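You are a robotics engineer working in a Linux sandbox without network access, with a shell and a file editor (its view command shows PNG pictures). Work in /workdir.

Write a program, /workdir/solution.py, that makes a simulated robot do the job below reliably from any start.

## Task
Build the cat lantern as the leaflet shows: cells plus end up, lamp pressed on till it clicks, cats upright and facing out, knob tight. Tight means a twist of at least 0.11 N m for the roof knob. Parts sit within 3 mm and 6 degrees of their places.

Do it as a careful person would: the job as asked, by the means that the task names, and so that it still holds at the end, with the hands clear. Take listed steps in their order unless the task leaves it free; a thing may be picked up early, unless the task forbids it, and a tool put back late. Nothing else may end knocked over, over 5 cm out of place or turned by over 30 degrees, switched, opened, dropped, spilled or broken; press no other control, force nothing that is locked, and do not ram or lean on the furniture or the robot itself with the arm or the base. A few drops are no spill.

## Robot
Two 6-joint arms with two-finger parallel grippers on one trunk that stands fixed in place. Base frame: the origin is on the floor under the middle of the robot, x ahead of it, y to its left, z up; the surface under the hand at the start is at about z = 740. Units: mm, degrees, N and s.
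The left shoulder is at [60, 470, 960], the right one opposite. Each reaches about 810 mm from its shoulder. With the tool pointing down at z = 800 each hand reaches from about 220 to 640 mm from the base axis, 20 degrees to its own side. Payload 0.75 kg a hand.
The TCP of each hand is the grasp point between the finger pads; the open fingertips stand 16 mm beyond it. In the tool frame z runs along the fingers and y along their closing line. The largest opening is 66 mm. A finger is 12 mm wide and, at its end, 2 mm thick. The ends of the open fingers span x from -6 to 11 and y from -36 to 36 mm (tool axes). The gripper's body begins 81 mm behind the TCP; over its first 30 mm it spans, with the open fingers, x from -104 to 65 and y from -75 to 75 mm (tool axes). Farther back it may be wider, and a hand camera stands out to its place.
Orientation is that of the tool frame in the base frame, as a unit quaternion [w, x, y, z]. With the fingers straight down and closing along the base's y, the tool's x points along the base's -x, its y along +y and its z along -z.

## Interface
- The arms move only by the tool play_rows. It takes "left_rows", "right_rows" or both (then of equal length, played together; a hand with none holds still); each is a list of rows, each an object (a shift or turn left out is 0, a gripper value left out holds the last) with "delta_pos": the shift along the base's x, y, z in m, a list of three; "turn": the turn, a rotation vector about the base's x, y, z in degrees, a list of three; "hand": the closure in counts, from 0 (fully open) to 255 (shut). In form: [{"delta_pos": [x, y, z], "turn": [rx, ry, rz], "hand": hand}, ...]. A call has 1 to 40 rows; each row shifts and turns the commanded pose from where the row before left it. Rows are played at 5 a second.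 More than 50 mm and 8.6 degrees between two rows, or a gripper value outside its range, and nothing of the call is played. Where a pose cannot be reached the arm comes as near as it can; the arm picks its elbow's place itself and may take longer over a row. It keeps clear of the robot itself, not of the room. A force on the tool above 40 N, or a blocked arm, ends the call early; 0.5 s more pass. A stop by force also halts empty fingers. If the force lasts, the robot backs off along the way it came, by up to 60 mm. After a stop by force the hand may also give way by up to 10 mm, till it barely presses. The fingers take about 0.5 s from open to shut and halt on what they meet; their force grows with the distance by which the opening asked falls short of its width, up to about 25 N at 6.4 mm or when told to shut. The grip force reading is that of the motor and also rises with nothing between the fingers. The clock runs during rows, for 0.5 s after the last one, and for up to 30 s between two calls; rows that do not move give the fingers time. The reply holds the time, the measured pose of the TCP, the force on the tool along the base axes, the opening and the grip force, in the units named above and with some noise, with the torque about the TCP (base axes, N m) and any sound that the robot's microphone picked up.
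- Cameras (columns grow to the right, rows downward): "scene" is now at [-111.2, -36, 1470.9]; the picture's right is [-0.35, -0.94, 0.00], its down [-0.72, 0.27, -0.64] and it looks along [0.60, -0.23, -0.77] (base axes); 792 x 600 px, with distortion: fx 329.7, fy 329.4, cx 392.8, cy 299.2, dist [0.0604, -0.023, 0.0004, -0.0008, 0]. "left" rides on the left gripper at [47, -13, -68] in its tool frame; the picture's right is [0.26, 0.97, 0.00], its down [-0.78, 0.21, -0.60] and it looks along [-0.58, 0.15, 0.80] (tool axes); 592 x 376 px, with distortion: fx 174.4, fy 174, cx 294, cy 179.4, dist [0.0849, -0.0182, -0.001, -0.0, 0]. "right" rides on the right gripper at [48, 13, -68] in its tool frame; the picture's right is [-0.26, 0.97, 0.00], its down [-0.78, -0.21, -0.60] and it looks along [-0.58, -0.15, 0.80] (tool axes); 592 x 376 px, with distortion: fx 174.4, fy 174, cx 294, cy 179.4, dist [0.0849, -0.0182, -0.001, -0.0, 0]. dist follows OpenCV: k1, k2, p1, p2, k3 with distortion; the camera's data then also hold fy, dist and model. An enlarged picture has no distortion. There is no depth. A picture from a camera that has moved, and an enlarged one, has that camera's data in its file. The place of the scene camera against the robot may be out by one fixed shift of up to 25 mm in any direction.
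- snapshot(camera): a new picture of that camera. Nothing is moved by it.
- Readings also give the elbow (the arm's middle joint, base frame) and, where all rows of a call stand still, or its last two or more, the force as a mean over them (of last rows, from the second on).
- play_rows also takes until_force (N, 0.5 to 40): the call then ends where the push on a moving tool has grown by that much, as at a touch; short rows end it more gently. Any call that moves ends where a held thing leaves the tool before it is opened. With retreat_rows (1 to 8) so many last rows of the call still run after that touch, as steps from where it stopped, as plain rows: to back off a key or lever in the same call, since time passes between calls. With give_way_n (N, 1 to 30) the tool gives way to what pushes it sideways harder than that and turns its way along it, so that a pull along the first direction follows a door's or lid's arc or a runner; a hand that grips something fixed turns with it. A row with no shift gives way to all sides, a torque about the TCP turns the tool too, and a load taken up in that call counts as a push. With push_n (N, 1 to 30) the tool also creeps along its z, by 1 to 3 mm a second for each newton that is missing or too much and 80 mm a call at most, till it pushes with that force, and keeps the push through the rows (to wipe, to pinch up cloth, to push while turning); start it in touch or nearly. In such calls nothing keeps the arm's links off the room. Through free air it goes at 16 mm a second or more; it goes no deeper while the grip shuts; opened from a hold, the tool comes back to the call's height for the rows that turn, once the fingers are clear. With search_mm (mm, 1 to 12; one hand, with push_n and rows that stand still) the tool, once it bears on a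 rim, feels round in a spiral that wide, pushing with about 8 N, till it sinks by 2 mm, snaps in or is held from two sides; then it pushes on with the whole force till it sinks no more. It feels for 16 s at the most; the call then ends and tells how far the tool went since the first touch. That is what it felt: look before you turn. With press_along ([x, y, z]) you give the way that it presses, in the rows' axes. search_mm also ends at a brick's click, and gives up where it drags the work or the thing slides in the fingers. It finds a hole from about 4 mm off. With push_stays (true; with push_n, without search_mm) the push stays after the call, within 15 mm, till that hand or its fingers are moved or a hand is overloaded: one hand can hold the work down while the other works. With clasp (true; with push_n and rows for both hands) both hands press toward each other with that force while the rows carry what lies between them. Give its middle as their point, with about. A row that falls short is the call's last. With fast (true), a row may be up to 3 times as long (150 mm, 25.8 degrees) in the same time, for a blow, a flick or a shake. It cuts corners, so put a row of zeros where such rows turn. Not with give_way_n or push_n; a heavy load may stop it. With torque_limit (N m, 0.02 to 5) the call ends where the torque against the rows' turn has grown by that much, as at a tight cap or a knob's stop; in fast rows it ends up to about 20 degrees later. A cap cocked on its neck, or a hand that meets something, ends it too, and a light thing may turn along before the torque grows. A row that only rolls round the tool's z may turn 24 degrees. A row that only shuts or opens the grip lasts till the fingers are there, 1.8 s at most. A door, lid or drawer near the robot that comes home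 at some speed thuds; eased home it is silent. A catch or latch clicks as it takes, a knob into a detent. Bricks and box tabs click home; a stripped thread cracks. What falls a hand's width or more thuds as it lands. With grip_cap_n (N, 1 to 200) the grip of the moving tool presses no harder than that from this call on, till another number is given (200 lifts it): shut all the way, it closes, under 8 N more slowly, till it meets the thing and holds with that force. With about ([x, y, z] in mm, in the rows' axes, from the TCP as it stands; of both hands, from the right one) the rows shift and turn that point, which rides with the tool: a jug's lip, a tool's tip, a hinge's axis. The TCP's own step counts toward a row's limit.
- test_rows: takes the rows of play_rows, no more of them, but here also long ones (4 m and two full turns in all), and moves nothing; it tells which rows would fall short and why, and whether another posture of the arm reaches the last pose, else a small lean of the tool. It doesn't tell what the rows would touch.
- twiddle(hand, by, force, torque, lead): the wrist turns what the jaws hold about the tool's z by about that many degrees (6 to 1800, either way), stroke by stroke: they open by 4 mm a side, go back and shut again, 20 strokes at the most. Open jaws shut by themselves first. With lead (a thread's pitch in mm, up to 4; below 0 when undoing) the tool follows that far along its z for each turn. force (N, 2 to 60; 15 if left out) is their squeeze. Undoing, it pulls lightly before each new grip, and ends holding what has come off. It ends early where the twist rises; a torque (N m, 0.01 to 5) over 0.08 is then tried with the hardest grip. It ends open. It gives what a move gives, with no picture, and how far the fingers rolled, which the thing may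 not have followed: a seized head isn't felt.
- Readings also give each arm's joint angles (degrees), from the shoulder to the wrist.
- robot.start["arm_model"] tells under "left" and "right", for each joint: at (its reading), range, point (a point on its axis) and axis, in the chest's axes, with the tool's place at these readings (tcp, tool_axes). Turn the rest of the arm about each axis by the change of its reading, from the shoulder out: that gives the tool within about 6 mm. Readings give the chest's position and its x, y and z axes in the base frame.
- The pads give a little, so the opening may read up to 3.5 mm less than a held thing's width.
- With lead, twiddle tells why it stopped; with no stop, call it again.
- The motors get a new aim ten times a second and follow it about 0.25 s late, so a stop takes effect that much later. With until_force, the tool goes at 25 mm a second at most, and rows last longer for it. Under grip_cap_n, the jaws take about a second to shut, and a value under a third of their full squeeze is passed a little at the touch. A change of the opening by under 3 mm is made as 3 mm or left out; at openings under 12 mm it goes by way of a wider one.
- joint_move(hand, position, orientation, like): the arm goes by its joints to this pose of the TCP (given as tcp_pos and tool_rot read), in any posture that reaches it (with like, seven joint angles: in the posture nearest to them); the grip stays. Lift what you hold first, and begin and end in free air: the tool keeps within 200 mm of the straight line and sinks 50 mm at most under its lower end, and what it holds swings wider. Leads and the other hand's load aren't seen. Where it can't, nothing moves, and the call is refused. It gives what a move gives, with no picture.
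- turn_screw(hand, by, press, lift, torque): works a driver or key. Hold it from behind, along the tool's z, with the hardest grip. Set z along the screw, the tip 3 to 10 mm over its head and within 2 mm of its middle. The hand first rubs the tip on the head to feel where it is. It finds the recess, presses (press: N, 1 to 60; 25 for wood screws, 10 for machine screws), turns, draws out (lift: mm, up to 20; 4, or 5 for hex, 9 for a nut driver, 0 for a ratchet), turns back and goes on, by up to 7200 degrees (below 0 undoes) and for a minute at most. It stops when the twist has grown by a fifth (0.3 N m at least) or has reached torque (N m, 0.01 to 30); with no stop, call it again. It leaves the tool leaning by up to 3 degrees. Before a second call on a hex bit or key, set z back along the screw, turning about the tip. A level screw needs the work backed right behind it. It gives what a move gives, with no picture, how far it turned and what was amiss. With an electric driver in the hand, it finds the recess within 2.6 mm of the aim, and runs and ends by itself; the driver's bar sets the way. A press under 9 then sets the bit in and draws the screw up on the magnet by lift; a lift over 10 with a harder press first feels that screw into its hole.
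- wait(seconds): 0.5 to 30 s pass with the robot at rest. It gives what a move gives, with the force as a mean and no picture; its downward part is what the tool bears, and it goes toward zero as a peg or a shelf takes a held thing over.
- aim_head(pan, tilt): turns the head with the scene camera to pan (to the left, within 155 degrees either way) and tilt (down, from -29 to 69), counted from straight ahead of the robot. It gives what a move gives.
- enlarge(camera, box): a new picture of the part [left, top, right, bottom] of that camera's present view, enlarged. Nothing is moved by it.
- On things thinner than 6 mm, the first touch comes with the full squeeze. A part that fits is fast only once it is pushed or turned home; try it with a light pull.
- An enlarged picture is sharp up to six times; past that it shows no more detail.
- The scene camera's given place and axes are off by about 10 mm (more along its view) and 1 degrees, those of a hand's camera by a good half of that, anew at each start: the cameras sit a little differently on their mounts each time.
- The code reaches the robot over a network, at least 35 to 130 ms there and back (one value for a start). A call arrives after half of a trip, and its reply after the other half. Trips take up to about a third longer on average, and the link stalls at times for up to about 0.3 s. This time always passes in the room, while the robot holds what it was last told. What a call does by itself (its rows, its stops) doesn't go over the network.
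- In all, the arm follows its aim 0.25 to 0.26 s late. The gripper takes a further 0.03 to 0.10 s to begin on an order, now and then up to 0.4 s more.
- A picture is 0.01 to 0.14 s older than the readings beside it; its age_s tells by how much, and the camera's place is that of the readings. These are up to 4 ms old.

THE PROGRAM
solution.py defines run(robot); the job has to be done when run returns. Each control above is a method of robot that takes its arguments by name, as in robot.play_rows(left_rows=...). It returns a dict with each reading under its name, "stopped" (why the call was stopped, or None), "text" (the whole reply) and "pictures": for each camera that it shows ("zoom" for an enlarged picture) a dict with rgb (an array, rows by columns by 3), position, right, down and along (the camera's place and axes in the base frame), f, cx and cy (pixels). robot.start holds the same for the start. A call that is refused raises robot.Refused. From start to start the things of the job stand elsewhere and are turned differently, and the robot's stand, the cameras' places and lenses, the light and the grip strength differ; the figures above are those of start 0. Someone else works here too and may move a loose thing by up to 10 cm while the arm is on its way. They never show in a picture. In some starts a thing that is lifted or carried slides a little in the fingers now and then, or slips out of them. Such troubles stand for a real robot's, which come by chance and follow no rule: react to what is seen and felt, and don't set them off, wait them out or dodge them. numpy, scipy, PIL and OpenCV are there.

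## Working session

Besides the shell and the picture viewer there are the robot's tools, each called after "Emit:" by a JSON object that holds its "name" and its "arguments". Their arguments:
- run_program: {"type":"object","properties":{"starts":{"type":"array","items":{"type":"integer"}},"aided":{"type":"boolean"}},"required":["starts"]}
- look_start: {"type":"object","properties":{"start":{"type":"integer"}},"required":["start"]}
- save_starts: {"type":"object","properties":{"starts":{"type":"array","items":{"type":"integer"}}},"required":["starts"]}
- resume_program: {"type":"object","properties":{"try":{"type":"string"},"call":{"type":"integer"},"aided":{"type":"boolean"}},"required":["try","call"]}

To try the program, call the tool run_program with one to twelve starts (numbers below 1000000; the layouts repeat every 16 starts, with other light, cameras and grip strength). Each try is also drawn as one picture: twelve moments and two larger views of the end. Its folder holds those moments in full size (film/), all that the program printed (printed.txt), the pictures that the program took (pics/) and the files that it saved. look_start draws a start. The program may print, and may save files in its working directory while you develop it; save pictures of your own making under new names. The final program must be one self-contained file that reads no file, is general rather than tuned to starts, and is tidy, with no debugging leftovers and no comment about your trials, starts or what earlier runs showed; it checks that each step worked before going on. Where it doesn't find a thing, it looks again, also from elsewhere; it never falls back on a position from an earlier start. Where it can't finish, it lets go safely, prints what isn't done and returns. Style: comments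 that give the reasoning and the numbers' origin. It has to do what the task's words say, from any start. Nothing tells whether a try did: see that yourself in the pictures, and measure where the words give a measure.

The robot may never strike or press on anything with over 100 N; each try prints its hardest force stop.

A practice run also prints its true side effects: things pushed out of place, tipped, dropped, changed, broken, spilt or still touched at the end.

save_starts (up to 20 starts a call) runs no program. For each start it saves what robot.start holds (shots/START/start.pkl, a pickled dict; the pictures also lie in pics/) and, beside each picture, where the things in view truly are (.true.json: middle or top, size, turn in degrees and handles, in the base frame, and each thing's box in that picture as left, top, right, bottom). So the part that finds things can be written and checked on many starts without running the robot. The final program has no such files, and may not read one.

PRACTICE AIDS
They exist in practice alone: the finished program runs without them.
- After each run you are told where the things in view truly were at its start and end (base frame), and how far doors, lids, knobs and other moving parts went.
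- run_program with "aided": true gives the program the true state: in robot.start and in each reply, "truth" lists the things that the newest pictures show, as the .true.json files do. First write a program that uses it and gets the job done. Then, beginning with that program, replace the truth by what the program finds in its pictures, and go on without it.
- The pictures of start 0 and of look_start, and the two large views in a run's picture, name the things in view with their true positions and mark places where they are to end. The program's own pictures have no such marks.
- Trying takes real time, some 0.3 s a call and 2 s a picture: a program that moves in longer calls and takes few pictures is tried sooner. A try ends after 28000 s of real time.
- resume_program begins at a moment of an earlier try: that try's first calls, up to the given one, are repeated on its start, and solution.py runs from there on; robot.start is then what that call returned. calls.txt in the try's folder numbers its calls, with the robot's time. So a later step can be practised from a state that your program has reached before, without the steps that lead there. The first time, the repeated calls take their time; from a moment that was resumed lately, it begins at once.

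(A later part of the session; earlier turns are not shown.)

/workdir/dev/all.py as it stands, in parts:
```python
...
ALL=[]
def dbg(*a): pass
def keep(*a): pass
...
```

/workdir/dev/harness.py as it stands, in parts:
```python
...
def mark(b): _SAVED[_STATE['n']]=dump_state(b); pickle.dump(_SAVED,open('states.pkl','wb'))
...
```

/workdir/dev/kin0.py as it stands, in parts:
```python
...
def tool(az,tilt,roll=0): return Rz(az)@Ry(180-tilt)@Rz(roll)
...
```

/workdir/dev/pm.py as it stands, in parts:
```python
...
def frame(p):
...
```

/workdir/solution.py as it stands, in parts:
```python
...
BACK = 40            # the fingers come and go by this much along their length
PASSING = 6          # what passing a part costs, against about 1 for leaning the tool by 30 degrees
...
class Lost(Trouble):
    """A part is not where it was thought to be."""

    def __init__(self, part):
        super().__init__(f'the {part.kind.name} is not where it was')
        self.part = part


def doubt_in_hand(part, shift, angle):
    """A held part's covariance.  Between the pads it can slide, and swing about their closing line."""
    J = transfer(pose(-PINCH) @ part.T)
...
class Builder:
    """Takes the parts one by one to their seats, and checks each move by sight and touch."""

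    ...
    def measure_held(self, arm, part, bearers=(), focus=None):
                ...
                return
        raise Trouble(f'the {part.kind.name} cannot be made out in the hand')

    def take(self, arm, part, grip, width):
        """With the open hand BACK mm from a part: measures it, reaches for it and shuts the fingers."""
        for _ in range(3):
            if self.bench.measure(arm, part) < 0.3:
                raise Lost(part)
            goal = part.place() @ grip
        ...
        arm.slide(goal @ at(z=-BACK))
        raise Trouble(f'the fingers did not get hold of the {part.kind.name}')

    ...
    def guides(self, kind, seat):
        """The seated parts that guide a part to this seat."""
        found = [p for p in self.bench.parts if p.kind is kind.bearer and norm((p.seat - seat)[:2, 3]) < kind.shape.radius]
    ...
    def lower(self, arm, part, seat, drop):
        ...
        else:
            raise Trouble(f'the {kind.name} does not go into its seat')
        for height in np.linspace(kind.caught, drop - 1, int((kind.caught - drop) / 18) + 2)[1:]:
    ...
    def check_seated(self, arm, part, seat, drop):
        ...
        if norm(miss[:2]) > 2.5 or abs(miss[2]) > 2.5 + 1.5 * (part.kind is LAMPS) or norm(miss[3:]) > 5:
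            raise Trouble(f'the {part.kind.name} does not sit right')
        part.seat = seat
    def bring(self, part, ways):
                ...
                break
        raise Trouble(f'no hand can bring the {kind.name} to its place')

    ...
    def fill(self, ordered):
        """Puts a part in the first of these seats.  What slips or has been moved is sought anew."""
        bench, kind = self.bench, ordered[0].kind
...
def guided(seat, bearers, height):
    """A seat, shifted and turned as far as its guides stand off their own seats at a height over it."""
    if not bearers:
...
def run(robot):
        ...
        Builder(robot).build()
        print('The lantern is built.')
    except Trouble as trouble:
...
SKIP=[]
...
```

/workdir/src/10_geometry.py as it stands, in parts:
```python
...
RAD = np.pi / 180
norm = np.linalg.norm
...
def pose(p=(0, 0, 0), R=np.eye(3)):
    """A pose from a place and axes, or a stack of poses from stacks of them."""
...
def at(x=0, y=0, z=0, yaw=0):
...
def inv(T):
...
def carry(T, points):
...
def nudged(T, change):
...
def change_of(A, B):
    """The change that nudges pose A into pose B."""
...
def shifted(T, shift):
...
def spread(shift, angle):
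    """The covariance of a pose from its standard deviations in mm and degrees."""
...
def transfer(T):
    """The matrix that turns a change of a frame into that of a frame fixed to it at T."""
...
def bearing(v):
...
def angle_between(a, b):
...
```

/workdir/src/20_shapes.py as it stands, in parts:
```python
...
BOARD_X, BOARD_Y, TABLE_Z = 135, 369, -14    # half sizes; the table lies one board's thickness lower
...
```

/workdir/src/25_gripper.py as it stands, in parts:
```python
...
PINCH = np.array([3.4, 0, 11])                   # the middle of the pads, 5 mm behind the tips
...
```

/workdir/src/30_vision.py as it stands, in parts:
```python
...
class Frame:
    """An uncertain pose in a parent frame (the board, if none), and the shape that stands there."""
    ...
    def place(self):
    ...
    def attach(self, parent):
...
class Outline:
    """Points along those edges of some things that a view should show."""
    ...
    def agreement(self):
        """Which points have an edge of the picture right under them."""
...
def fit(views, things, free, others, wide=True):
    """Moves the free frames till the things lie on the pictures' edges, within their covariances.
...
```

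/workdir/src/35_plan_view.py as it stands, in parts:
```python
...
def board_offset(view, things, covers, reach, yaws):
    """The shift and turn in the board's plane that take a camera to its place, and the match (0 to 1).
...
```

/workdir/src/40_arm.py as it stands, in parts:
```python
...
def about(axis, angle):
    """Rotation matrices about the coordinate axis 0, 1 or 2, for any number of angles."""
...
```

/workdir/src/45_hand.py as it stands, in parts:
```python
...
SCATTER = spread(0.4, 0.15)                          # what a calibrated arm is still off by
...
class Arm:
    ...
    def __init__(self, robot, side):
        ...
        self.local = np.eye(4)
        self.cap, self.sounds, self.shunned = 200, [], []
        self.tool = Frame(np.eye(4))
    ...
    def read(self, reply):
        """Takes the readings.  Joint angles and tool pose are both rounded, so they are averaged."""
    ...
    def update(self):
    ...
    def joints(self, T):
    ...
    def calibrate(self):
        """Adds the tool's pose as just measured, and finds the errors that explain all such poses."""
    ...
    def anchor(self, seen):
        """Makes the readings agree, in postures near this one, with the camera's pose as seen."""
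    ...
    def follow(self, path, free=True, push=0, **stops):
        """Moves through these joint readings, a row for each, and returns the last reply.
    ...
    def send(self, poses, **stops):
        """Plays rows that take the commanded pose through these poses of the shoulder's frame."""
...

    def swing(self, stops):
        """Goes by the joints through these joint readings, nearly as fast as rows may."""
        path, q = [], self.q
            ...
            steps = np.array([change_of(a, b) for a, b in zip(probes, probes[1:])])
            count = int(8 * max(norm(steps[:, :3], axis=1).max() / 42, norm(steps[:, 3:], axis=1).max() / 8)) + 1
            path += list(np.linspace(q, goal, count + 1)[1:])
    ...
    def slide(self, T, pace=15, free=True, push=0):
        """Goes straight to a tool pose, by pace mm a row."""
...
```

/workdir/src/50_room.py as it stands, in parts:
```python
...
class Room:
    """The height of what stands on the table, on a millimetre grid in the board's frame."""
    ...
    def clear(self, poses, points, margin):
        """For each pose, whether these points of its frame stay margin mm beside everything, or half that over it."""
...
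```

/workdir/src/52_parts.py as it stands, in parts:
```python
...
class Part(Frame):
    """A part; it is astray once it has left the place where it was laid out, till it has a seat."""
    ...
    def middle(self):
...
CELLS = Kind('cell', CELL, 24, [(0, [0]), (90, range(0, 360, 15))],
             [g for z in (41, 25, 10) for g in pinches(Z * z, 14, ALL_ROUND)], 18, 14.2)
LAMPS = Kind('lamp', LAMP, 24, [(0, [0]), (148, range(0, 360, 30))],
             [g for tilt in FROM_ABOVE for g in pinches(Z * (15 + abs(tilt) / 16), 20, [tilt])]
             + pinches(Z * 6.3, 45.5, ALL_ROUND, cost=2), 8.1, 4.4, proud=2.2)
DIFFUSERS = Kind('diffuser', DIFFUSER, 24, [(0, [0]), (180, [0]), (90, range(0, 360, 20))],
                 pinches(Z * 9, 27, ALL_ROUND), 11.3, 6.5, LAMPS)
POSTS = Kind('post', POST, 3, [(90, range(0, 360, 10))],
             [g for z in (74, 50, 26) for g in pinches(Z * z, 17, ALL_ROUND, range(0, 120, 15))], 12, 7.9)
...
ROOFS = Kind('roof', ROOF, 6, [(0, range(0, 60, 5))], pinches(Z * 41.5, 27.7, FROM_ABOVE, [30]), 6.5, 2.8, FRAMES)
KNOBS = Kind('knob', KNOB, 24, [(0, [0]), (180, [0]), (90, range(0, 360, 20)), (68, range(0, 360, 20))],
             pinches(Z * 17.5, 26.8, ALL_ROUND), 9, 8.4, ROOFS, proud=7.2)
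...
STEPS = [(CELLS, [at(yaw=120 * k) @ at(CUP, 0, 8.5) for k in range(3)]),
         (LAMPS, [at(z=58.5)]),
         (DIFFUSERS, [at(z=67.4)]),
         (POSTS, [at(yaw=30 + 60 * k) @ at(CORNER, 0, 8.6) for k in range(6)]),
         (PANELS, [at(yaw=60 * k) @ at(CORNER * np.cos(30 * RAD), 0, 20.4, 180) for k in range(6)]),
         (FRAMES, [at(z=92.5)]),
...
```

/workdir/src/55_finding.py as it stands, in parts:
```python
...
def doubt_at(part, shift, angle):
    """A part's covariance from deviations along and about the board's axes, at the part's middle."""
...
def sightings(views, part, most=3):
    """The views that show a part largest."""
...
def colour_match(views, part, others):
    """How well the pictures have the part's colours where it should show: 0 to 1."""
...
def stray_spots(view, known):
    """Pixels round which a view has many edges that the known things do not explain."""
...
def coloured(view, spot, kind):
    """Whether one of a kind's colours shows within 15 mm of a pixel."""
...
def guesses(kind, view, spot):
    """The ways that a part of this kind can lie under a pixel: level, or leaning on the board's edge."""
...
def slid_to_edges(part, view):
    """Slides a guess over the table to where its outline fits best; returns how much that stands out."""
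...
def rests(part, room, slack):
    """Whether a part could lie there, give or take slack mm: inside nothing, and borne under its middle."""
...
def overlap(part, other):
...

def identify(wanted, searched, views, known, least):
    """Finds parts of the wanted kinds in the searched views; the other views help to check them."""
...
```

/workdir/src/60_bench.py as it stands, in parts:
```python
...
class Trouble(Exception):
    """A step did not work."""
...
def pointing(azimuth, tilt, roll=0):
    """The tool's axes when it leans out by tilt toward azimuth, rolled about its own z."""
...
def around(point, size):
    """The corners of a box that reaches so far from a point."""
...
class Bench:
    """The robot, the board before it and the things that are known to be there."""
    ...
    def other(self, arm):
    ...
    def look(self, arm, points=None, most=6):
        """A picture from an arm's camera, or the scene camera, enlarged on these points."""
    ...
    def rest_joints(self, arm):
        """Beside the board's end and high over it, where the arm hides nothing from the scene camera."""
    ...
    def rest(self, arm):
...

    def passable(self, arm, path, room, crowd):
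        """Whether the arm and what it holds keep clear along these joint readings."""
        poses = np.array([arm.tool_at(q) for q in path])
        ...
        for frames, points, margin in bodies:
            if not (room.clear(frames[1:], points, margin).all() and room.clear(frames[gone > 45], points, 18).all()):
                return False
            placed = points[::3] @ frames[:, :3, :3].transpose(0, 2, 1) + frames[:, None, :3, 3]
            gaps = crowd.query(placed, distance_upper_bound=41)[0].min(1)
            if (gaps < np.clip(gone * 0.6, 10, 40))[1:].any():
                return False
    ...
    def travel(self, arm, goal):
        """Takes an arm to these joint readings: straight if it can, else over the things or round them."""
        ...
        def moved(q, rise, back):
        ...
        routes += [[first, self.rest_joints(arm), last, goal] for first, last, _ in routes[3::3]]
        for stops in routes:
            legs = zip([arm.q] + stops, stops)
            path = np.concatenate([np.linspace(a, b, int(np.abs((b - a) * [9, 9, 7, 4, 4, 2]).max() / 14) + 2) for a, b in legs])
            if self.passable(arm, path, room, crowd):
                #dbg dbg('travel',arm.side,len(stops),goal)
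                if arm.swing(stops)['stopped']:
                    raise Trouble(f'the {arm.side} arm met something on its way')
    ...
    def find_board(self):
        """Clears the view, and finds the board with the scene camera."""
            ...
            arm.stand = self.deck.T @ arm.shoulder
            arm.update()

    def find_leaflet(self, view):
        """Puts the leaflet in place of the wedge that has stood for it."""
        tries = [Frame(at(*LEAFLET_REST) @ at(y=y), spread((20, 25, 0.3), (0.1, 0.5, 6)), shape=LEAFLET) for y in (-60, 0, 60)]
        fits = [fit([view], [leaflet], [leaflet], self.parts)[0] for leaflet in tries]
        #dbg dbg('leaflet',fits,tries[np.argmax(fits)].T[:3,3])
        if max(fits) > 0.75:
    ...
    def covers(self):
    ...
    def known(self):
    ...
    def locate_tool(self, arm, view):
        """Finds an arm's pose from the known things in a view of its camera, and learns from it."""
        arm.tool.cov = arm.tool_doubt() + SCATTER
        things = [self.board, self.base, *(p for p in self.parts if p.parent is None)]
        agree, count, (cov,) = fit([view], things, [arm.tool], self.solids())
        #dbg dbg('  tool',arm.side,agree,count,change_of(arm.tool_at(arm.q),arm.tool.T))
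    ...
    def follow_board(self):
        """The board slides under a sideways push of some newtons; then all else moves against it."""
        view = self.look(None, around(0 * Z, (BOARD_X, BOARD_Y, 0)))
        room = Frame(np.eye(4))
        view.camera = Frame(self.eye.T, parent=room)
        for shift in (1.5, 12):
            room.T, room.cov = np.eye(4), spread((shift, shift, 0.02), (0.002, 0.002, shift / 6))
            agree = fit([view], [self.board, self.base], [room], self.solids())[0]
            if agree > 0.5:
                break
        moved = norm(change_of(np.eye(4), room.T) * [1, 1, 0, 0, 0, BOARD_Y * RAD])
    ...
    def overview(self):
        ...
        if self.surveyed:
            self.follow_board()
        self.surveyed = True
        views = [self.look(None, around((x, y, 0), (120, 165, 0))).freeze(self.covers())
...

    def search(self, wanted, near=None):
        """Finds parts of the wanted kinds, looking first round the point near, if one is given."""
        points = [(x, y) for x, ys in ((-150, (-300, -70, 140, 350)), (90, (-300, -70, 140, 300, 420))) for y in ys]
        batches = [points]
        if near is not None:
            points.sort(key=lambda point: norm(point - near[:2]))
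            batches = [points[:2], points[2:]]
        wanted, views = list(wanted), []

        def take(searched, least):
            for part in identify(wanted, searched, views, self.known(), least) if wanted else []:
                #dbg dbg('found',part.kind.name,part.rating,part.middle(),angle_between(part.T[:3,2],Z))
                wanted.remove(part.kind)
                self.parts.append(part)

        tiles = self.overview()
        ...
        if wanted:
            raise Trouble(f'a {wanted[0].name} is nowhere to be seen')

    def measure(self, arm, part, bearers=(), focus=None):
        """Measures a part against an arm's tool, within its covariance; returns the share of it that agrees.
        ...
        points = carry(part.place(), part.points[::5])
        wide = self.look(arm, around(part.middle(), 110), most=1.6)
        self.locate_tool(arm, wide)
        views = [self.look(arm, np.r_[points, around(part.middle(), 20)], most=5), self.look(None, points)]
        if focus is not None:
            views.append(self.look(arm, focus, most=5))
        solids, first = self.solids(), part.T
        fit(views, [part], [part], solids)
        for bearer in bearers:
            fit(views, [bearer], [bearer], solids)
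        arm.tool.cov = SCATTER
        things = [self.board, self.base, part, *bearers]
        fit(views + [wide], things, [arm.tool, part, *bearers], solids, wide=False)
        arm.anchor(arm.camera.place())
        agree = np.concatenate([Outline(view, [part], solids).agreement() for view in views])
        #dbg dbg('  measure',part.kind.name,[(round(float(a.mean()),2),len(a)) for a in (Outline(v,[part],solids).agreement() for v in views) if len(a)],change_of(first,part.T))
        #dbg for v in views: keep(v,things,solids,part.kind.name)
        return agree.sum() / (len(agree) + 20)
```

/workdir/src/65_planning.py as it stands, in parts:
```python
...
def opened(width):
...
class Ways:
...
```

```bash
cd /workdir && python - <<'E'
def sub(f,a,b,n=1):
    s=open(f).read(); assert s.count(a)>=1,(f,a); open(f,'w').write(s.replace(a,b) if n==0 else s.replace(a,b,n))
f='src/45_hand.py'
sub(f,'''    def swing(self, stops):
        """Goes by the joints through these joint readings, nearly as fast as rows may."""''','''    def swing(self, stops, pace=1):
        """Goes by the joints through these joint readings; at pace 1 nearly as fast as rows may."""''')
sub(f,"count = int(8 * max(","count = int(8 / pace * max(")
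sub(f,"self.cap, self.sounds, self.shunned = 200, [], []","self.cap, self.sounds, self.goal, self.shunned = 200, [], None, []")

f='src/60_bench.py'
sub(f,'''    def passable(self, arm, path, room, crowd):
        """Whether the arm and what it holds keep clear along these joint readings."""''','''    def passable(self, arm, path, room, crowd, berth):
        """Whether the arm and what it holds keep clear along these joint readings, by this share of the margins."""''')
sub(f,'''            if not (room.clear(frames[1:], points, margin).all() and room.clear(frames[gone > 45], points, 18).all()):
                return False''','''            if not (room.clear(frames[1:], points, int(margin * berth)).all()
                    and room.clear(frames[gone > 45], points, int(18 * berth)).all()):
                return False''')
sub(f,"if (gaps < np.clip(gone * 0.6, 10, 40))[1:].any():","if (gaps < np.clip(gone * 0.6, 10, 40) * berth)[1:].any():")
sub(f,'''        for stops in routes:
            legs = zip([arm.q] + stops, stops)
            path = np.concatenate([np.linspace(a, b, int(np.abs((b - a) * [9, 9, 7, 4, 4, 2]).max() / 14) + 2) for a, b in legs])
            if self.passable(arm, path, room, crowd):
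                #dbg dbg('travel',arm.side,len(stops),goal)
                if arm.swing(stops)['stopped']:''','''        arm.goal = goal
        # Where there is no wide way, a narrow one is taken slowly.
        for berth, stops in ((berth, stops) for berth in (1, 0.5) for stops in routes):
            legs = zip([arm.q] + stops, stops)
            path = np.concatenate([np.linspace(a, b, int(np.abs((b - a) * [9, 9, 7, 4, 4, 2]).max() / 14) + 2)[1:] for a, b in legs])
            if self.passable(arm, np.r_[[arm.q], path], room, crowd, berth):
                #dbg dbg('travel',arm.side,len(stops),goal,'NARROW'*(berth<1))
                if arm.swing(stops, berth ** 1.5)['stopped']:''')
sub(f,'''        """Finds an arm's pose from the known things in a view of its camera, and learns from it."""''',
'''        """Finds an arm's pose from the known things in a view of its camera, and learns from it.

        Returns False if the things should show in the view, but do not.
        """''')
sub(f,'''            arm.update()
            return
        seen, arm.tool.cov = arm.camera.place(), cov
        arm.calibrate()
        arm.anchor(seen)
''','''            arm.update()
            return count < 150
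        seen, arm.tool.cov = arm.camera.place(), cov
        arm.calibrate()
        arm.anchor(seen)
        return True
''')
sub(f,'''        view = self.look(None, around(0 * Z, (BOARD_X, BOARD_Y, 0)))
        room = Frame(np.eye(4))
        view.camera = Frame(self.eye.T, parent=room)
        for shift in (1.5, 12):
            room.T, room.cov = np.eye(4), spread((shift, shift, 0.02), (0.002, 0.002, shift / 6))
''','''        view = self.look(None, around(0 * Z, (BOARD_X, BOARD_Y, 0)))
        room = Frame(np.eye(4))
        view.camera = Frame(self.eye.T, parent=room)
        for shift, far in ((1.5, False), (12, False), (5, True)):
            room.T, room.cov = np.eye(4), spread((shift, shift, 0.02), (0.002, 0.002, shift / 6))
            if far:
                room.T = board_offset(view, [self.board, self.base], self.covers(), 120, range(-30, 31, 3))[0]
''')
sub(f,'''    def search(self, wanted, near=None):
        """Finds parts of the wanted kinds, looking first round the point near, if one is given."""
        points = [(x, y) for x, ys in ((-150, (-300, -70, 140, 350)), (90, (-300, -70, 140, 300, 420))) for y in ys]
        batches = [points]
        if near is not None:
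            points.sort(key=lambda point: norm(point - near[:2]))
            batches = [points[:2], points[2:]]
        wanted, views = list(wanted), []

        def take(searched, least):
            for part in identify(wanted, searched, views, self.known(), least) if wanted else []:
                #dbg dbg('found',part.kind.name,part.rating,part.middle(),angle_between(part.T[:3,2],Z))
                wanted.remove(part.kind)
                self.parts.append(part)
''','''    def search(self, wanted, hints=()):
        """Finds parts of the wanted kinds.  hints are parts in poses where one may well be; it looks there first."""
        points = [(x, y) for x, ys in ((-150, (-300, -70, 140, 350)), (90, (-300, -70, 140, 300, 420))) for y in ys]
        batches = [points]
        if hints:
            points.sort(key=lambda point: norm(point - hints[0].middle()[:2]))
            batches = [points[:2], points[2:]]
        wanted, views, found = list(wanted), [], []

        def take(searched, least):
            for part in identify(wanted, searched, views, self.known(), least, hints) if wanted else []:
                #dbg dbg('found',part.kind.name,part.rating,part.middle(),angle_between(part.T[:3,2],Z))
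                wanted.remove(part.kind)
                self.parts.append(part)
                found.append(part)
''')
sub(f,'''            raise Trouble(f'a {wanted[0].name} is nowhere to be seen')
''','''            raise Trouble(f'a {wanted[0].name} is nowhere to be seen')
        return found
''')
s=open(f).read()
a=s.index('        self.follow_board()\n        points = carry(part.place(), part.points[::5])')
s=s[:a]+'''        wide = self.look(arm, around(part.middle(), 110), most=1.6)
        if not self.locate_tool(arm, wide):
            self.follow_board()
            self.locate_tool(arm, wide)
        points = carry(part.place(), part.points[::5])
        views = [self.look(None, points), self.look(arm, np.r_[points, around(part.middle(), 20)], most=5)]
        if focus is not None:
            views.append(self.look(arm, focus, most=5))
        # The scene camera's pose was found on the board, and holds less well high over it.
        eye = views[0].camera = Frame(self.eye.T, spread(0.3 + max(part.middle()[2], 0) / 300, 0.001))
        solids, first = self.solids(), part.T
        fit(views, [part], [part], solids)
        for bearer in bearers:
            fit(views, [bearer], [bearer], solids)
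        arm.tool.cov = SCATTER
        things = [self.board, self.base, part, *bearers]
        fit(views + [wide], things, [arm.tool, eye, part, *bearers], solids, wide=False)
        arm.anchor(arm.camera.place())
        agree = [Outline(view, [part], solids).agreement() for view in views]
        #dbg dbg('  measure',part.kind.name,[(round(float(a.mean()),2),len(a)) for a in agree if len(a)],change_of(first,part.T))
        #dbg for v in views: keep(v,things,solids,part.kind.name)
        weights = [0.5, 1, 1][:len(views)]
        return np.dot(weights, [a.sum() for a in agree]) / (np.dot(weights, [len(a) for a in agree]) + 15)
'''
open(f,'w').write(s)

f='src/55_finding.py'
s=open(f).read()
a=s.index('def identify(')
s=s[:a]+'''def rating(part, views, known):
    """Fits a guess to some views, and tells how well they bear it out: 0 to 1."""
    agree, count, _ = fit(views, [part], [part], known)
    #dbg part.note=(agree,count,colour_match(views, part, known))
    # Few edge points may agree by chance, so they count for less.
    return agree * count / (count + 40) * colour_match(views, part, known)


def identify(wanted, searched, views, known, least, hints=()):
    """Finds parts of the wanted kinds in the searched views or at the hints; the other views help to check them."""
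    room = Room(known)
    spots = [(view, spot) for view in searched for spot in stray_spots(view, known)]
    rated = []
    for hint in hints:
        part = Part(hint.kind, hint.T)
        part.cov = doubt_at(part, 1.5, 2)
        rated.append((rating(part, sightings(views, part), known), part))
    for kind in dict.fromkeys(wanted):
        slid = [(slid_to_edges(part, view), part, view) for view, spot in spots if coloured(view, spot, kind)
                for part in guesses(kind, view, spot)]
        tried = []
        for _, part, view in sorted(slid, key=lambda guess: -guess[0])[:300]:
            first = np.r_[part.middle(), 15 * part.T[:3, 2]]
            if any(norm(first - other) < 3 for other in tried) or not rests(part, room, 6):
                continue
            if colour_match([view], part, known) < 0.4:
                continue
            tried.append(first)
            seen = rating(part, [view] + sightings([v for v in views if v is not view], part, 2), known)
            # Most parts stand upright.
            rated.append((seen * rests(part, room, 2.5) * (1 if part.T[2, 2] > 0.7 else 0.95), part))
            if len(tried) >= 8 + 4 * wanted.count(kind):
                break
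    found, wanted = [], list(wanted)
    for seen, part in sorted(rated, key=lambda guess: -guess[0]):
        #dbg part.rating=seen; ALL.append(part)
        if seen > least and part.kind in wanted and not any(overlap(part, other) for other in found):
            found.append(part)
            wanted.remove(part.kind)
    return found
'''
open(f,'w').write(s)
E
cat > src/70_building.py <<'E'
# ---------------------------------------------------------------- building

class Lost(Trouble):
    """A part is not where it was thought to be."""

    def __init__(self, part):
        super().__init__(f'the {part.kind.name} is not where it was')
        self.part = part


def doubt_in_hand(part, shift, angle):
    """A held part's covariance.  Between the pads it can slide, and swing about their closing line."""
    J = transfer(pose(-PINCH) @ part.T)
    return J @ spread((shift, 0.6, shift), (0.8, angle, 2)) @ J.T


def guided(seat, bearers, height):
    """A seat, shifted and turned as far as its guides stand off their own seats at a height over it."""
    if not bearers:
        return seat
    meant = np.concatenate([around([*b.seat[:2, 3], seat[2, 3] + height], (3, 3, 0)) for b in bearers])
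    found = np.concatenate([carry(b.T @ inv(b.seat), points) for b, points in zip(bearers, meant.reshape(-1, 8, 3))])
    a, b = ((points - points.mean(0)) @ [1, 1j, 0] for points in (meant, found))
    yaw = np.angle((b * a.conj()).sum()) / RAD
    return pose(found.mean(0) * [1, 1, 0]) @ at(yaw=yaw) @ pose(-meant.mean(0) * [1, 1, 0]) @ seat


def nearest_turn(part, seat):
    """The seat, turned as the part's shape allows to where the part is."""
    return min(seat @ part.kind.turns, key=lambda T: norm(T[:3, 0] - part.T[:3, 0]))


def sits(part, seat):
    """Whether a part is at its seat, within the task's 3 mm and 6 degrees."""
    seat = nearest_turn(part, shifted(seat, Z * part.kind.proud))
    miss = change_of(seat, part.T)
    heights = (carry(part.T, part.points) - carry(seat, part.points))[:, 2]
    # A cell shows little of its ends, so its height is measured less well.
    return (norm(miss[:2]) < 2.5 and norm(miss[3:5]) < 5 and abs(miss[5]) < 6 + 2 * (part.kind.folds == 24)
            and np.abs(heights).max() < 3 + (part.kind is CELLS))


class Builder:
    """Takes the parts one by one to their seats, and checks each move by sight and touch."""

    def __init__(self, robot):
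        self.bench = Bench(robot)
        self.undone = [kind.name for kind, seats in STEPS for _ in seats]

    def holder(self, part):
        """The arm whose fingers still hold a part.  The pads give by up to 3.5 mm, on the thin panels by 1.2."""
        return next((arm for arm in self.bench.arms
                     if part.parent is arm.tool and arm.width > max(part.width - 5, 0.8)), None)

    def check_held(self, part):
        if self.holder(part) is None:
            raise Lost(part)

    def measure_held(self, arm, part, bearers=(), focus=None):
        self.check_held(part)
        first = part.T
        for shift, angle in ((1.3, 3), (4, 12)):
            part.T, part.cov = first, doubt_in_hand(part, shift, angle)
            if self.bench.measure(arm, part, bearers, focus) > 0.42:
                return
        part.T = first
        raise Trouble(f'the {part.kind.name} cannot be made out in the hand')

    def take(self, arm, part, grip, width, most=200):
        """With the open hand BACK mm from a part: measures it, reaches for it and shuts the fingers.

        Returns the part's pose in the tool's frame.
        """
        first, cov = part.T, part.cov
        if self.bench.measure(arm, part) < 0.42:
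            part.T, part.cov = first, 9 * cov
            if self.bench.measure(arm, part) < 0.42:
                part.T = first
                raise Lost(part)
        for _ in range(2):
            miss = change_of(arm.tool.T, part.place() @ grip @ at(z=-BACK))
            if norm(miss[:2]) > 2.5 or norm(miss[3:]) > 4:
                arm.slide(part.place() @ grip @ at(z=-BACK))
                part.cov = cov
                self.bench.measure(arm, part)
        goal = part.place() @ grip
        for back in (14, 0, 0, 0, 0, 0):
            stopped = arm.slide(goal @ at(z=-back), 8, free=back > 0)['stopped']
            miss = change_of(goal, arm.tool.T)
            #dbg dbg('  reached',back,miss,arm.force)
            if stopped or norm(miss[:3]) < 1.4:
                break
        if norm(miss[:3]) < 3:
            arm.grip(0, most)
            #dbg dbg('gripped',part.kind.name,arm.width,change_of(goal,arm.tool.T),arm.force)
            if max(width - 4, 0.8) < arm.width < width + 1.5:
                # The pads centre the part and square it to themselves.
                return inv(nudged(grip, miss * [1, 0, 1, 0, 1, 0]))
            arm.grip(opened(width))
        arm.slide(goal @ at(z=-BACK), free=False)
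        raise Trouble(f'the fingers did not get hold of the {part.kind.name}')

    def come_near(self, arm, T, width):
        """Brings an arm's open hand BACK mm from a tool pose, with the other arm out of the way."""
        self.bench.rest(self.bench.other(arm))
        arm.grip(opened(width))
        self.bench.travel(arm, arm.joints(T @ at(z=-BACK)))

    def pick(self, part, arm, grip, width):
        self.come_near(arm, part.T @ grip, width)
        part.cov = doubt_at(part, (2, 2, 0.7), (1.5, 1.5, 3))
        held = self.take(arm, part, grip, width)
        rise = headroom(part.kind, part.T, self.bench.room([part]))
        part.parent, part.T, part.width, part.astray = arm.tool, held, width, True
        arm.slide(shifted(arm.tool.T, Z * rise), 7)
        self.check_held(part)

    def let_go(self, arm, part):
        arm.grip(opened(part.width))
        part.attach(None)
        arm.slide(arm.tool.T @ at(z=-BACK), 8, free=False)

    def hand_over(self, giver, part, meeting, grip, width):
        bench, taker = self.bench, self.bench.other(giver)
        bench.rest(taker)
        bench.travel(giver, giver.joints(meeting))
        self.measure_held(giver, part)
        taker.grip(opened(width))
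        bench.travel(taker, taker.joints(part.place() @ grip @ at(z=-BACK)))
        part.cov = doubt_at(part, 1.5, 0.7)
        held = self.take(taker, part, grip, width)
        giver.grip(opened(part.width))
        part.parent, part.T, part.width = taker.tool, held, width
        giver.slide(giver.tool.T @ at(z=-BACK - 20), 10)
        self.measure_held(taker, part)
        bench.rest(giver)

    def set_down(self, arm, part, spot):
        """Stands a held part on the board, pressing lightly so that it surely bears there."""
        self.bench.travel(arm, arm.joints(shifted(spot, Z * 25) @ inv(part.T)))
        self.measure_held(arm, part)
        arm.slide(shifted(spot, Z * 5) @ inv(part.T), 6)
        arm.slide(shifted(spot, -Z) @ inv(part.T), 2, free=False, push=1)
        #dbg dbg('SET DOWN',part.kind.name,change_of(spot,part.place()),arm.force)
        self.let_go(arm, part)
        part.T = at(*part.T[:2, 3], 0, bearing(part.T[:3, 0]))

    def guides(self, kind, seat):
        """The seated parts that guide a part to this seat."""
        found = [p for p in self.bench.parts if p.kind is kind.bearer and norm((p.seat - seat)[:2, 3]) < kind.shape.radius]
        for part in found:
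            part.cov = spread(0.3, (0.8, 0.8, 1)) if part.kind is POSTS else spread((1, 1, 0.5), (0.5, 0.5, 1))
        return found

    def lower(self, arm, part, seat, drop):
        """Brings a held part over its seat and lets it down, feeling and looking whether it goes in."""
        bench, kind = self.bench, part.kind

        def aim(height):
            return shifted(guided(seat, self.guides(kind, seat), height), Z * height)

        def sink(height, pace, push=0):
            """Goes toward a height over the seat; returns the height that the part has reached."""
            free = min(height, part.place()[2, 3] - seat[2, 3]) > kind.entry + 2
            arm.slide(aim(height) @ inv(part.T), pace, free, push)
            self.check_held(part)
            #dbg dbg('  down',height,push,(part.place()-aim(height))[:3,3],arm.force)
            return (part.place() - seat)[2, 3]

        def in_line(slack):
            """Looks at the part's lower end, and tells whether it is within slack mm of its way down."""
            lowest = carry(part.place(), part.points[part.points[:, 2] < 8])
            self.measure_held(arm, part, self.guides(kind, seat), np.r_[lowest, around(carry(seat, Z * kind.entry), 16)])
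            miss = change_of(aim((part.place() - seat)[2, 3]), part.place())
            #dbg dbg('  line',miss,(part.place()-seat)[2,3])
            return norm(miss[:2]) < slack and norm(miss[3:]) < 4

        rise = max(headroom(kind, seat, bench.room()), kind.entry + 8) + 6
        bench.travel(arm, arm.joints(aim(rise) @ inv(part.T)))
        self.measure_held(arm, part, self.guides(kind, seat))
        for _ in range(8):
            sink(kind.entry + 5, 6)
            if in_line(2.5):
                # Each move strays by half a millimetre, so a few light pushes also feel round for the way in.
                if any(sink(kind.caught + 0.5 - k, 2, push) < kind.caught for k, push in enumerate((0, 2, 3, 4))):
                    if in_line(1.8):
                        break
                #dbg dbg('BLOCKED',kind.name)
                bench.follow_board()
        else:
            sink(rise, 6)
            raise Trouble(f'the {kind.name} does not go into its seat')
        bottom = kind.proud + drop
        for height in np.linspace(kind.caught, bottom, int((kind.caught - bottom) / 18) + 2)[1:]:
            if sink(height, 4) > height + 6:
                return
        for push in () if drop else (2, 5):
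            if sink(bottom - 1, 2, push) < bottom + 1:
                return

    def check_seated(self, arm, part, seat):
        """Measures a part that was let go: first as if it sat right, then as if it did not."""
        self.bench.follow_board()
        for shift, rise, angle in ((0.6, 1, 1), (2, 8, 5)):
            part.T = shifted(guided(seat, self.guides(part.kind, seat), 0), Z * (part.kind.proud + rise - 1))
            part.cov = spread((shift, shift, rise), angle)
            if self.bench.measure(arm, part) > 0.42:
                break
        else:
            part.T = seat
            raise Lost(part)
        #dbg dbg('SEATED',part.kind.name,change_of(seat,part.T))
        if not sits(part, seat):
            raise Trouble(f'the {part.kind.name} does not sit right')

    def bring(self, part, ways):
        """Takes a held part to its seat, or to a spot on the way; by the other hand where that is better."""
        bench, kind = self.bench, part.kind
        for more in (1, 0, 0, 0):
            self.check_held(part)
            arm, grip = self.holder(part), inv(part.T)
            direct, (_, k, d) = best_of(place_efforts(arm, bench.room(), kind, ways.seat, grip[None], part.width))
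            relayed, stop = best_of(ways.relay(arm, grip[None], part.width))
            passing = ways.meeting(arm, grip, part.width, more) if min(direct, relayed) > PASSING else (np.inf,)
            #dbg dbg('bring',arm.side,direct,kind.drops[d],relayed,passing[0])
            if passing[0] < min(direct, relayed):
                self.hand_over(arm, part, *passing[1:])
            elif relayed < direct:
                return self.set_down(arm, part, ways.spots[stop[0]] @ kind.turns[stop[2]])
            elif np.isfinite(direct):
                seat = ways.seat @ kind.turns[k]
                self.lower(arm, part, seat, kind.drops[d])
                if kind is KNOBS:
                    # It hangs loosely on the stud's end till the thread has taken it.
                    self.turn_knob(arm, part, -1)
                self.let_go(arm, part)
                return self.check_seated(arm, part, seat)
            else:
                break
        raise Trouble(f'no hand can bring the {kind.name} to its place')

    def recover(self, trouble, seat):
        """Readies another try: in other postures, and after seeking what has slipped or been moved."""
        #dbg dbg('TROUBLE',trouble)
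        bench = self.bench
        for arm in bench.arms:
            if arm.goal is not None and norm(arm.goal - bench.rest_joints(arm)) > 0:
                arm.shunned.append(arm.goal)
        slipped = [p for p in bench.parts if p.parent and not self.holder(p)]
        if isinstance(trouble, Lost) and trouble.part.parent is None:
            slipped.append(trouble.part)
        for part in slipped:
            part.attach(None)
            # The arms leave while it is still reckoned with, in case it is there after all.
            for arm in bench.arms:
                bench.rest(arm)
            bench.parts.remove(part)
            bench.search([part.kind], [part, Part(part.kind, shifted(seat, Z * part.kind.proud))])[0].astray = True

    def fill(self, ordered):
        """Puts a part in the first of these seats."""
        bench, kind, seat = self.bench, ordered[0].kind, ordered[0].seat
        #dbg mark(bench)
        for tries_left in range(7, -1, -1):
            try:
                astray = [p for p in bench.parts if p.kind is kind and p.astray]
                ways = Ways(bench, kind, seat, bench.room(astray), parking(bench, kind) if kind.stands else [])
                part = next((p for p in astray if p.parent), None)
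                if part is None:
                    part, *how = choose(bench, [ways] + ordered[1:])
                    #dbg dbg('CHOSE',kind.name,part.middle(),how[0].side,'tilt',angle_between(how[1][:3,2],-Z),carry(how[1],PINCH))
                    self.pick(part, *how)
                self.bring(part, ways)
            except Trouble as trouble:
                if not tries_left:
                    raise
                self.recover(trouble, seat)
            for part in bench.parts:
                if part.kind is kind and part.astray and part.parent is None and sits(part, seat):
                    part.seat, part.astray = nearest_turn(part, seat), False
                    return
        raise Trouble(f'a {kind.name} does not get to its seat')

    def seated(self, kind):
        return next(p for p in self.bench.parts if p.kind is kind)

    def press_lamp(self, lamp):
        """Presses ever harder on the lamp's disc, with a fingertip on each side of its boss, till it clicks."""
        bench = self.bench
        # The disc is 8.9 mm thick, and the tips stand 16 mm beyond the TCP.
        turns = np.array([pointing(azimuth, tilt, roll - azimuth) for tilt in (0, 2, 4, 7, 11)
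                          for azimuth in range(0, 360, 30 if tilt else 360) for roll in range(0, 360, 15)])
        poses = pose(carry(lamp.T, Z * 8.9) - turns @ [PINCH[0], 0, 16], turns)
        costs = np.array([effort(arm, bench.room([lamp]), poses, 16, [(0, 0, True), (0, BACK, True)]) for arm in bench.arms])
        cost, (a, k) = best_of(costs + angle_between(turns[..., 2], -Z) / 2)
        if np.isinf(cost):
            raise Trouble('no hand reaches the lamp from above')
        arm, before = bench.arms[a], lamp.T
        #dbg dbg('UPON',arm.side,cost,angle_between(poses[k,:3,2],-Z))
        self.come_near(arm, poses[k], 16)
        lamp.cov = spread((0.7, 0.7, 1.5), 1)
        bench.measure(arm, lamp)
        touch = shifted(poses[k], (lamp.T - before)[:3, 3])
        arm.slide(touch @ at(z=-14), 8)
        arm.slide(touch, 4, free=False)
        # Push fits take up to 45 N.
        for force in range(16, 49, 4):
            stopped = arm.follow([arm.joints(touch @ at(z=1))] * 4, False, force)['stopped']
            #dbg dbg('  press',force,change_of(touch,arm.tool.T)[:3],arm.force,arm.sounds)
            if stopped or self.clicked():
                break
        arm.slide(touch @ at(z=-BACK), 8, free=False)
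        bench.follow_board()
        lamp.T, lamp.cov = shifted(lamp.seat, Z), spread((0.7, 0.7, 1.5), 1)
        bench.measure(arm, lamp)
        #dbg dbg('LAMP',change_of(lamp.seat,lamp.T))

    def clicked(self):
        return any(word in sound for arm in self.bench.arms for sound in arm.sounds for word in ('snap', 'click'))

    def snap_lamp(self):
        lamp = self.seated(LAMPS)
        for _ in range(4):
            try:
                self.press_lamp(lamp)
            except Trouble as trouble:
                self.recover(trouble, lamp.seat)
            if self.clicked():
                return
        if (lamp.T - lamp.seat)[2, 3] > LAMPS.proud / 2:
            raise Trouble('the lamp does not click home')

    def turn_knob(self, arm, knob, way):
        """Turns the held knob by one stroke; returns whether it is tight."""
        path = stroke(arm, knob.place()[:3, 3], arm.tool.T, way)
        # The twist rises only where the knob meets the roof; a light push keeps it on its thread.
        stopped = len(path) and arm.follow(path, False, 2, torque_limit=0.1 if way < 0 else 0.5)['stopped']
        #dbg dbg('STROKE',arm.side,len(path)*8,knob.place()[:3,3],arm.twist,arm.force,stopped)
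        if way > 0 or not (stopped or knob.place()[2, 3] < STEPS[-1][1][0][2, 3] + 1.2):
            return False
        arm.grip(0)
        # The twist then grows by 0.1 N m a degree.  The wrist's friction adds up to 0.1 N m to its
        # reading, so 0.27 is safely over the 0.11 that is asked.
        for _ in range(10):
            arm.send([pose(arm.sent[:3, 3], about(2, -1) @ arm.sent[:3, :3])])
            #dbg dbg('  twist',arm.twist)
            if arm.twist > 0.27:
                return True
        return False

    def tighten_knob(self):
        """Screws the knob down, stroke by stroke: some six turns."""
        bench, knob, way = self.bench, self.seated(KNOBS), -1
        for _ in range(45):
            try:
                knob.T, knob.cov = at(*knob.T[:3, 3]), spread((0.7, 0.7, 1), 0.5)
                arm, grip = best_stroke(bench, knob, way)
                self.come_near(arm, knob.T @ grip, knob.width)
                # At 12 N the pads slip on the knob at about 0.2 N m, which spares the thread.
                knob.T, knob.parent = self.take(arm, knob, grip, knob.width, 12 if way < 0 else 200), arm.tool
                tight = self.turn_knob(arm, knob, way)
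                self.let_go(arm, knob)
            except Trouble as trouble:
                self.recover(Trouble(trouble), knob.seat)
                continue
            if tight:
                knob.cov = spread((0.7, 0.7, 1.5), 1)
                bench.measure(arm, knob)
                #dbg dbg('TIGHT',knob.T[:3,3])
                if (knob.T - knob.seat)[2, 3] < 2.5:
                    return
            # Tight but high, it has gone on askew and is backed off by a stroke.
            way = 1 if tight else -1
        raise Trouble('the knob does not get tight')

    def survey(self):
        bench = self.bench
        bench.find_board()
        for arm in bench.arms:
            bench.calibrate(arm)
            bench.rest(arm)
        bench.search([CELLS, CELLS, CELLS, LAMPS, DIFFUSERS, ROOFS, KNOBS])

    def build(self):
        bench = self.bench
        self.survey()
        for kind, seats in STEPS:
            #dbg seats=[s for s in seats if kind not in SKIP and not any(p.seat is not None and p.kind is kind and norm((p.seat-s)[:3,3])<1 for p in bench.parts)]
            #dbg if not seats: continue
            ordered = in_order(bench, kind, seats)
            while ordered:
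                self.fill(ordered)
                if kind is LAMPS:
                    self.snap_lamp()
                if kind is KNOBS:
                    self.tighten_knob()
                ordered.pop(0)
                self.undone.remove(kind.name)
                for arm in bench.arms:
                    arm.shunned.clear()

    def withdraw(self):
        """Sets down what is still held, on a free spot if that can be reached, and clears the hands."""
        bench = self.bench
        for arm in bench.arms:
            for part in [p for p in bench.parts if self.holder(p) is arm]:
                spots = np.array([spot @ at(yaw=yaw) for spot in parking(bench, part.kind) for yaw in range(0, 360, 15)]).reshape(-1, 4, 4)
                cost, k = best_of(effort(arm, bench.room(), spots @ inv(part.T), part.width, letting_down(25, 0)))
                with suppress(Trouble):
                    if np.isfinite(cost):
                        self.set_down(arm, part, spots[k])
                if part.parent:
                    self.let_go(arm, part)
        for arm in bench.arms:
            with suppress(Trouble):
                bench.rest(arm)


def run(robot):
    builder = Builder(robot)
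    try:
        builder.build()
        print('The lantern is built.')
    except (Trouble, robot.Refused) as trouble:
        #dbg dbg('GAVE UP',trouble)
        print(f'Stopped: {trouble}.  Not done:', ', '.join(builder.undone))
    builder.withdraw()
E
sed -i '1i from contextlib import suppress\n' src/10_geometry.py; head -8 src/10_geometry.py; python build.py; cat dev/all.py
```

```text
from contextlib import suppress

import cv2
import numpy as np
from scipy.optimize import linear_sum_assignment
from scipy.spatial import cKDTree
from scipy.spatial.transform import Rotation

2176 lines
import glob,pickle,time,json,sys,os,re
ALL=[]
def dbg(*a): pass
def keep(*a): pass
for _f in sorted(glob.glob('/workdir/src/*.py')): exec(compile(re.sub(r'(?m)^(\s*)#dbg ',r'\1',open(_f).read()),_f,'exec'))
np.set_printoptions(precision=2,suppress=True,linewidth=200)
def load(run):
    L=pickle.load(open(f'/workdir/runs/{run}/log.pkl','rb'))
    for l in L:
        if 'pic' in l and l['pic']['rgb'].ndim<3: l['pic']['rgb']=cv2.imdecode(l['pic']['rgb'],1)
    return L
def static():
    return [Frame(at(),shape=BOARD),Frame(at(),shape=BASE),Frame(at(*FRAME_REST),shape=FRAME)]+[Frame(at(*p,1,-90),shape=POST) for p in POST_HOLDERS]+[Frame(at(*p,.3)@pose(R=turn(Y*2.3)),shape=PANEL) for p in PANEL_RACKS]
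def overlay(v,things,others=(),sc=1,title=''):
    im=cv2.resize(v.rgb.astype('u1'),None,fx=sc,fy=sc,interpolation=cv2.INTER_CUBIC)
    o=Outline(v,list(things),list(others),most=3000); ok=o.agreement()
    for q,a in zip(o.pixels,ok):
        cv2.circle(im,tuple(np.round(((q+.5)*sc-.5)*8).astype(int)),6,(0,255,0) if a else (255,0,255),-1,cv2.LINE_AA,3)
    cv2.putText(im,title,(3,14),0,.5,(0,255,255),1)
    return im
def sheet(ims,out='/workdir/pics/a.png',cols=3):
    h=max(i.shape[0] for i in ims); w=max(i.shape[1] for i in ims)
    W=np.zeros((h*((len(ims)+cols-1)//cols),w*cols,3),'u1')
    for k,i in enumerate(ims): W[k//cols*h:k//cols*h+i.shape[0],k%cols*w:k%cols*w+i.shape[1]]=i
    cv2.imwrite(out,W[...,::-1])
class Fake:
    def __init__(s,n): s.start=pickle.load(open(f'/workdir/shots/{n}/start.pkl','rb'))
POST00={0:(382,42),1:(482,-8),2:(482,42),3:(432,92),4:(482,42),5:(382,-58),6:(482,-8),7:(432,-108),8:(432,42),9:(382,-58),10:(382,92),11:(432,-8),12:(432,92),13:(432,-8),14:(482,-58),15:(432,92)}
def origin(n): return np.array([POST00[n%16][0]+8,POST00[n%16][1]-122,754.])
def rundir(run):
    return (glob.glob(f'/workdir/keep/{run}*')+glob.glob(f'/workdir/runs/{run}*'))[0]
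class Log:
    def __init__(s,run):
        s.d=rundir(run); s.all=pickle.load(open(s.d+'/log.pkl','rb')); s.start=s.all[0][2]
        s.calls=[l for l in s.all if l[0]!='note']; s.notes=[l[1] for l in s.all if l[0]=='note']
    def pic(s,n):
        k=sum(c[0]=='enlarge' for c in s.calls[:n]); f=sorted(glob.glob(s.d+'/pics/*_zoom.png'),key=lambda f:int(f.split('/')[-1].split('_')[0]))[k]
        p=s.calls[n][2]['pictures']['zoom']; return dict(p,rgb=cv2.imread(f)[...,::-1].copy())
def survey(n):
    """scene views, hand views (frozen), truth of survey run of layout n"""
    L=Log('0*_start%d'%(16+n)); S=[]; H=[]
    for k in L.notes:
        v=View(L.pic(k['n']),Frame(k['cam'])); v.n=k['n']
        v.covers=[Frame(k['deck'],shape=DECK)]
        for T,w,F,side in zip(k['tools'],k['widths'],k['forearms'],('right','left')):
            v.covers+=[Frame(T@at(y=s*w/2),shape=f) for f,s in zip(FINGERS,(1,-1))]+[Frame(T,shape=PALMS[side]),Frame(F,shape=LOWER_ARM)]
        (S if k['tag']=='scene' else H).append(v)
    tr={(t['name'],tuple(t['centre'])):t for k in L.notes for t in L.calls[k['n']][2].get('truth',[]) if 'centre' in t}
    return S,H,list(tr.values()),L
```

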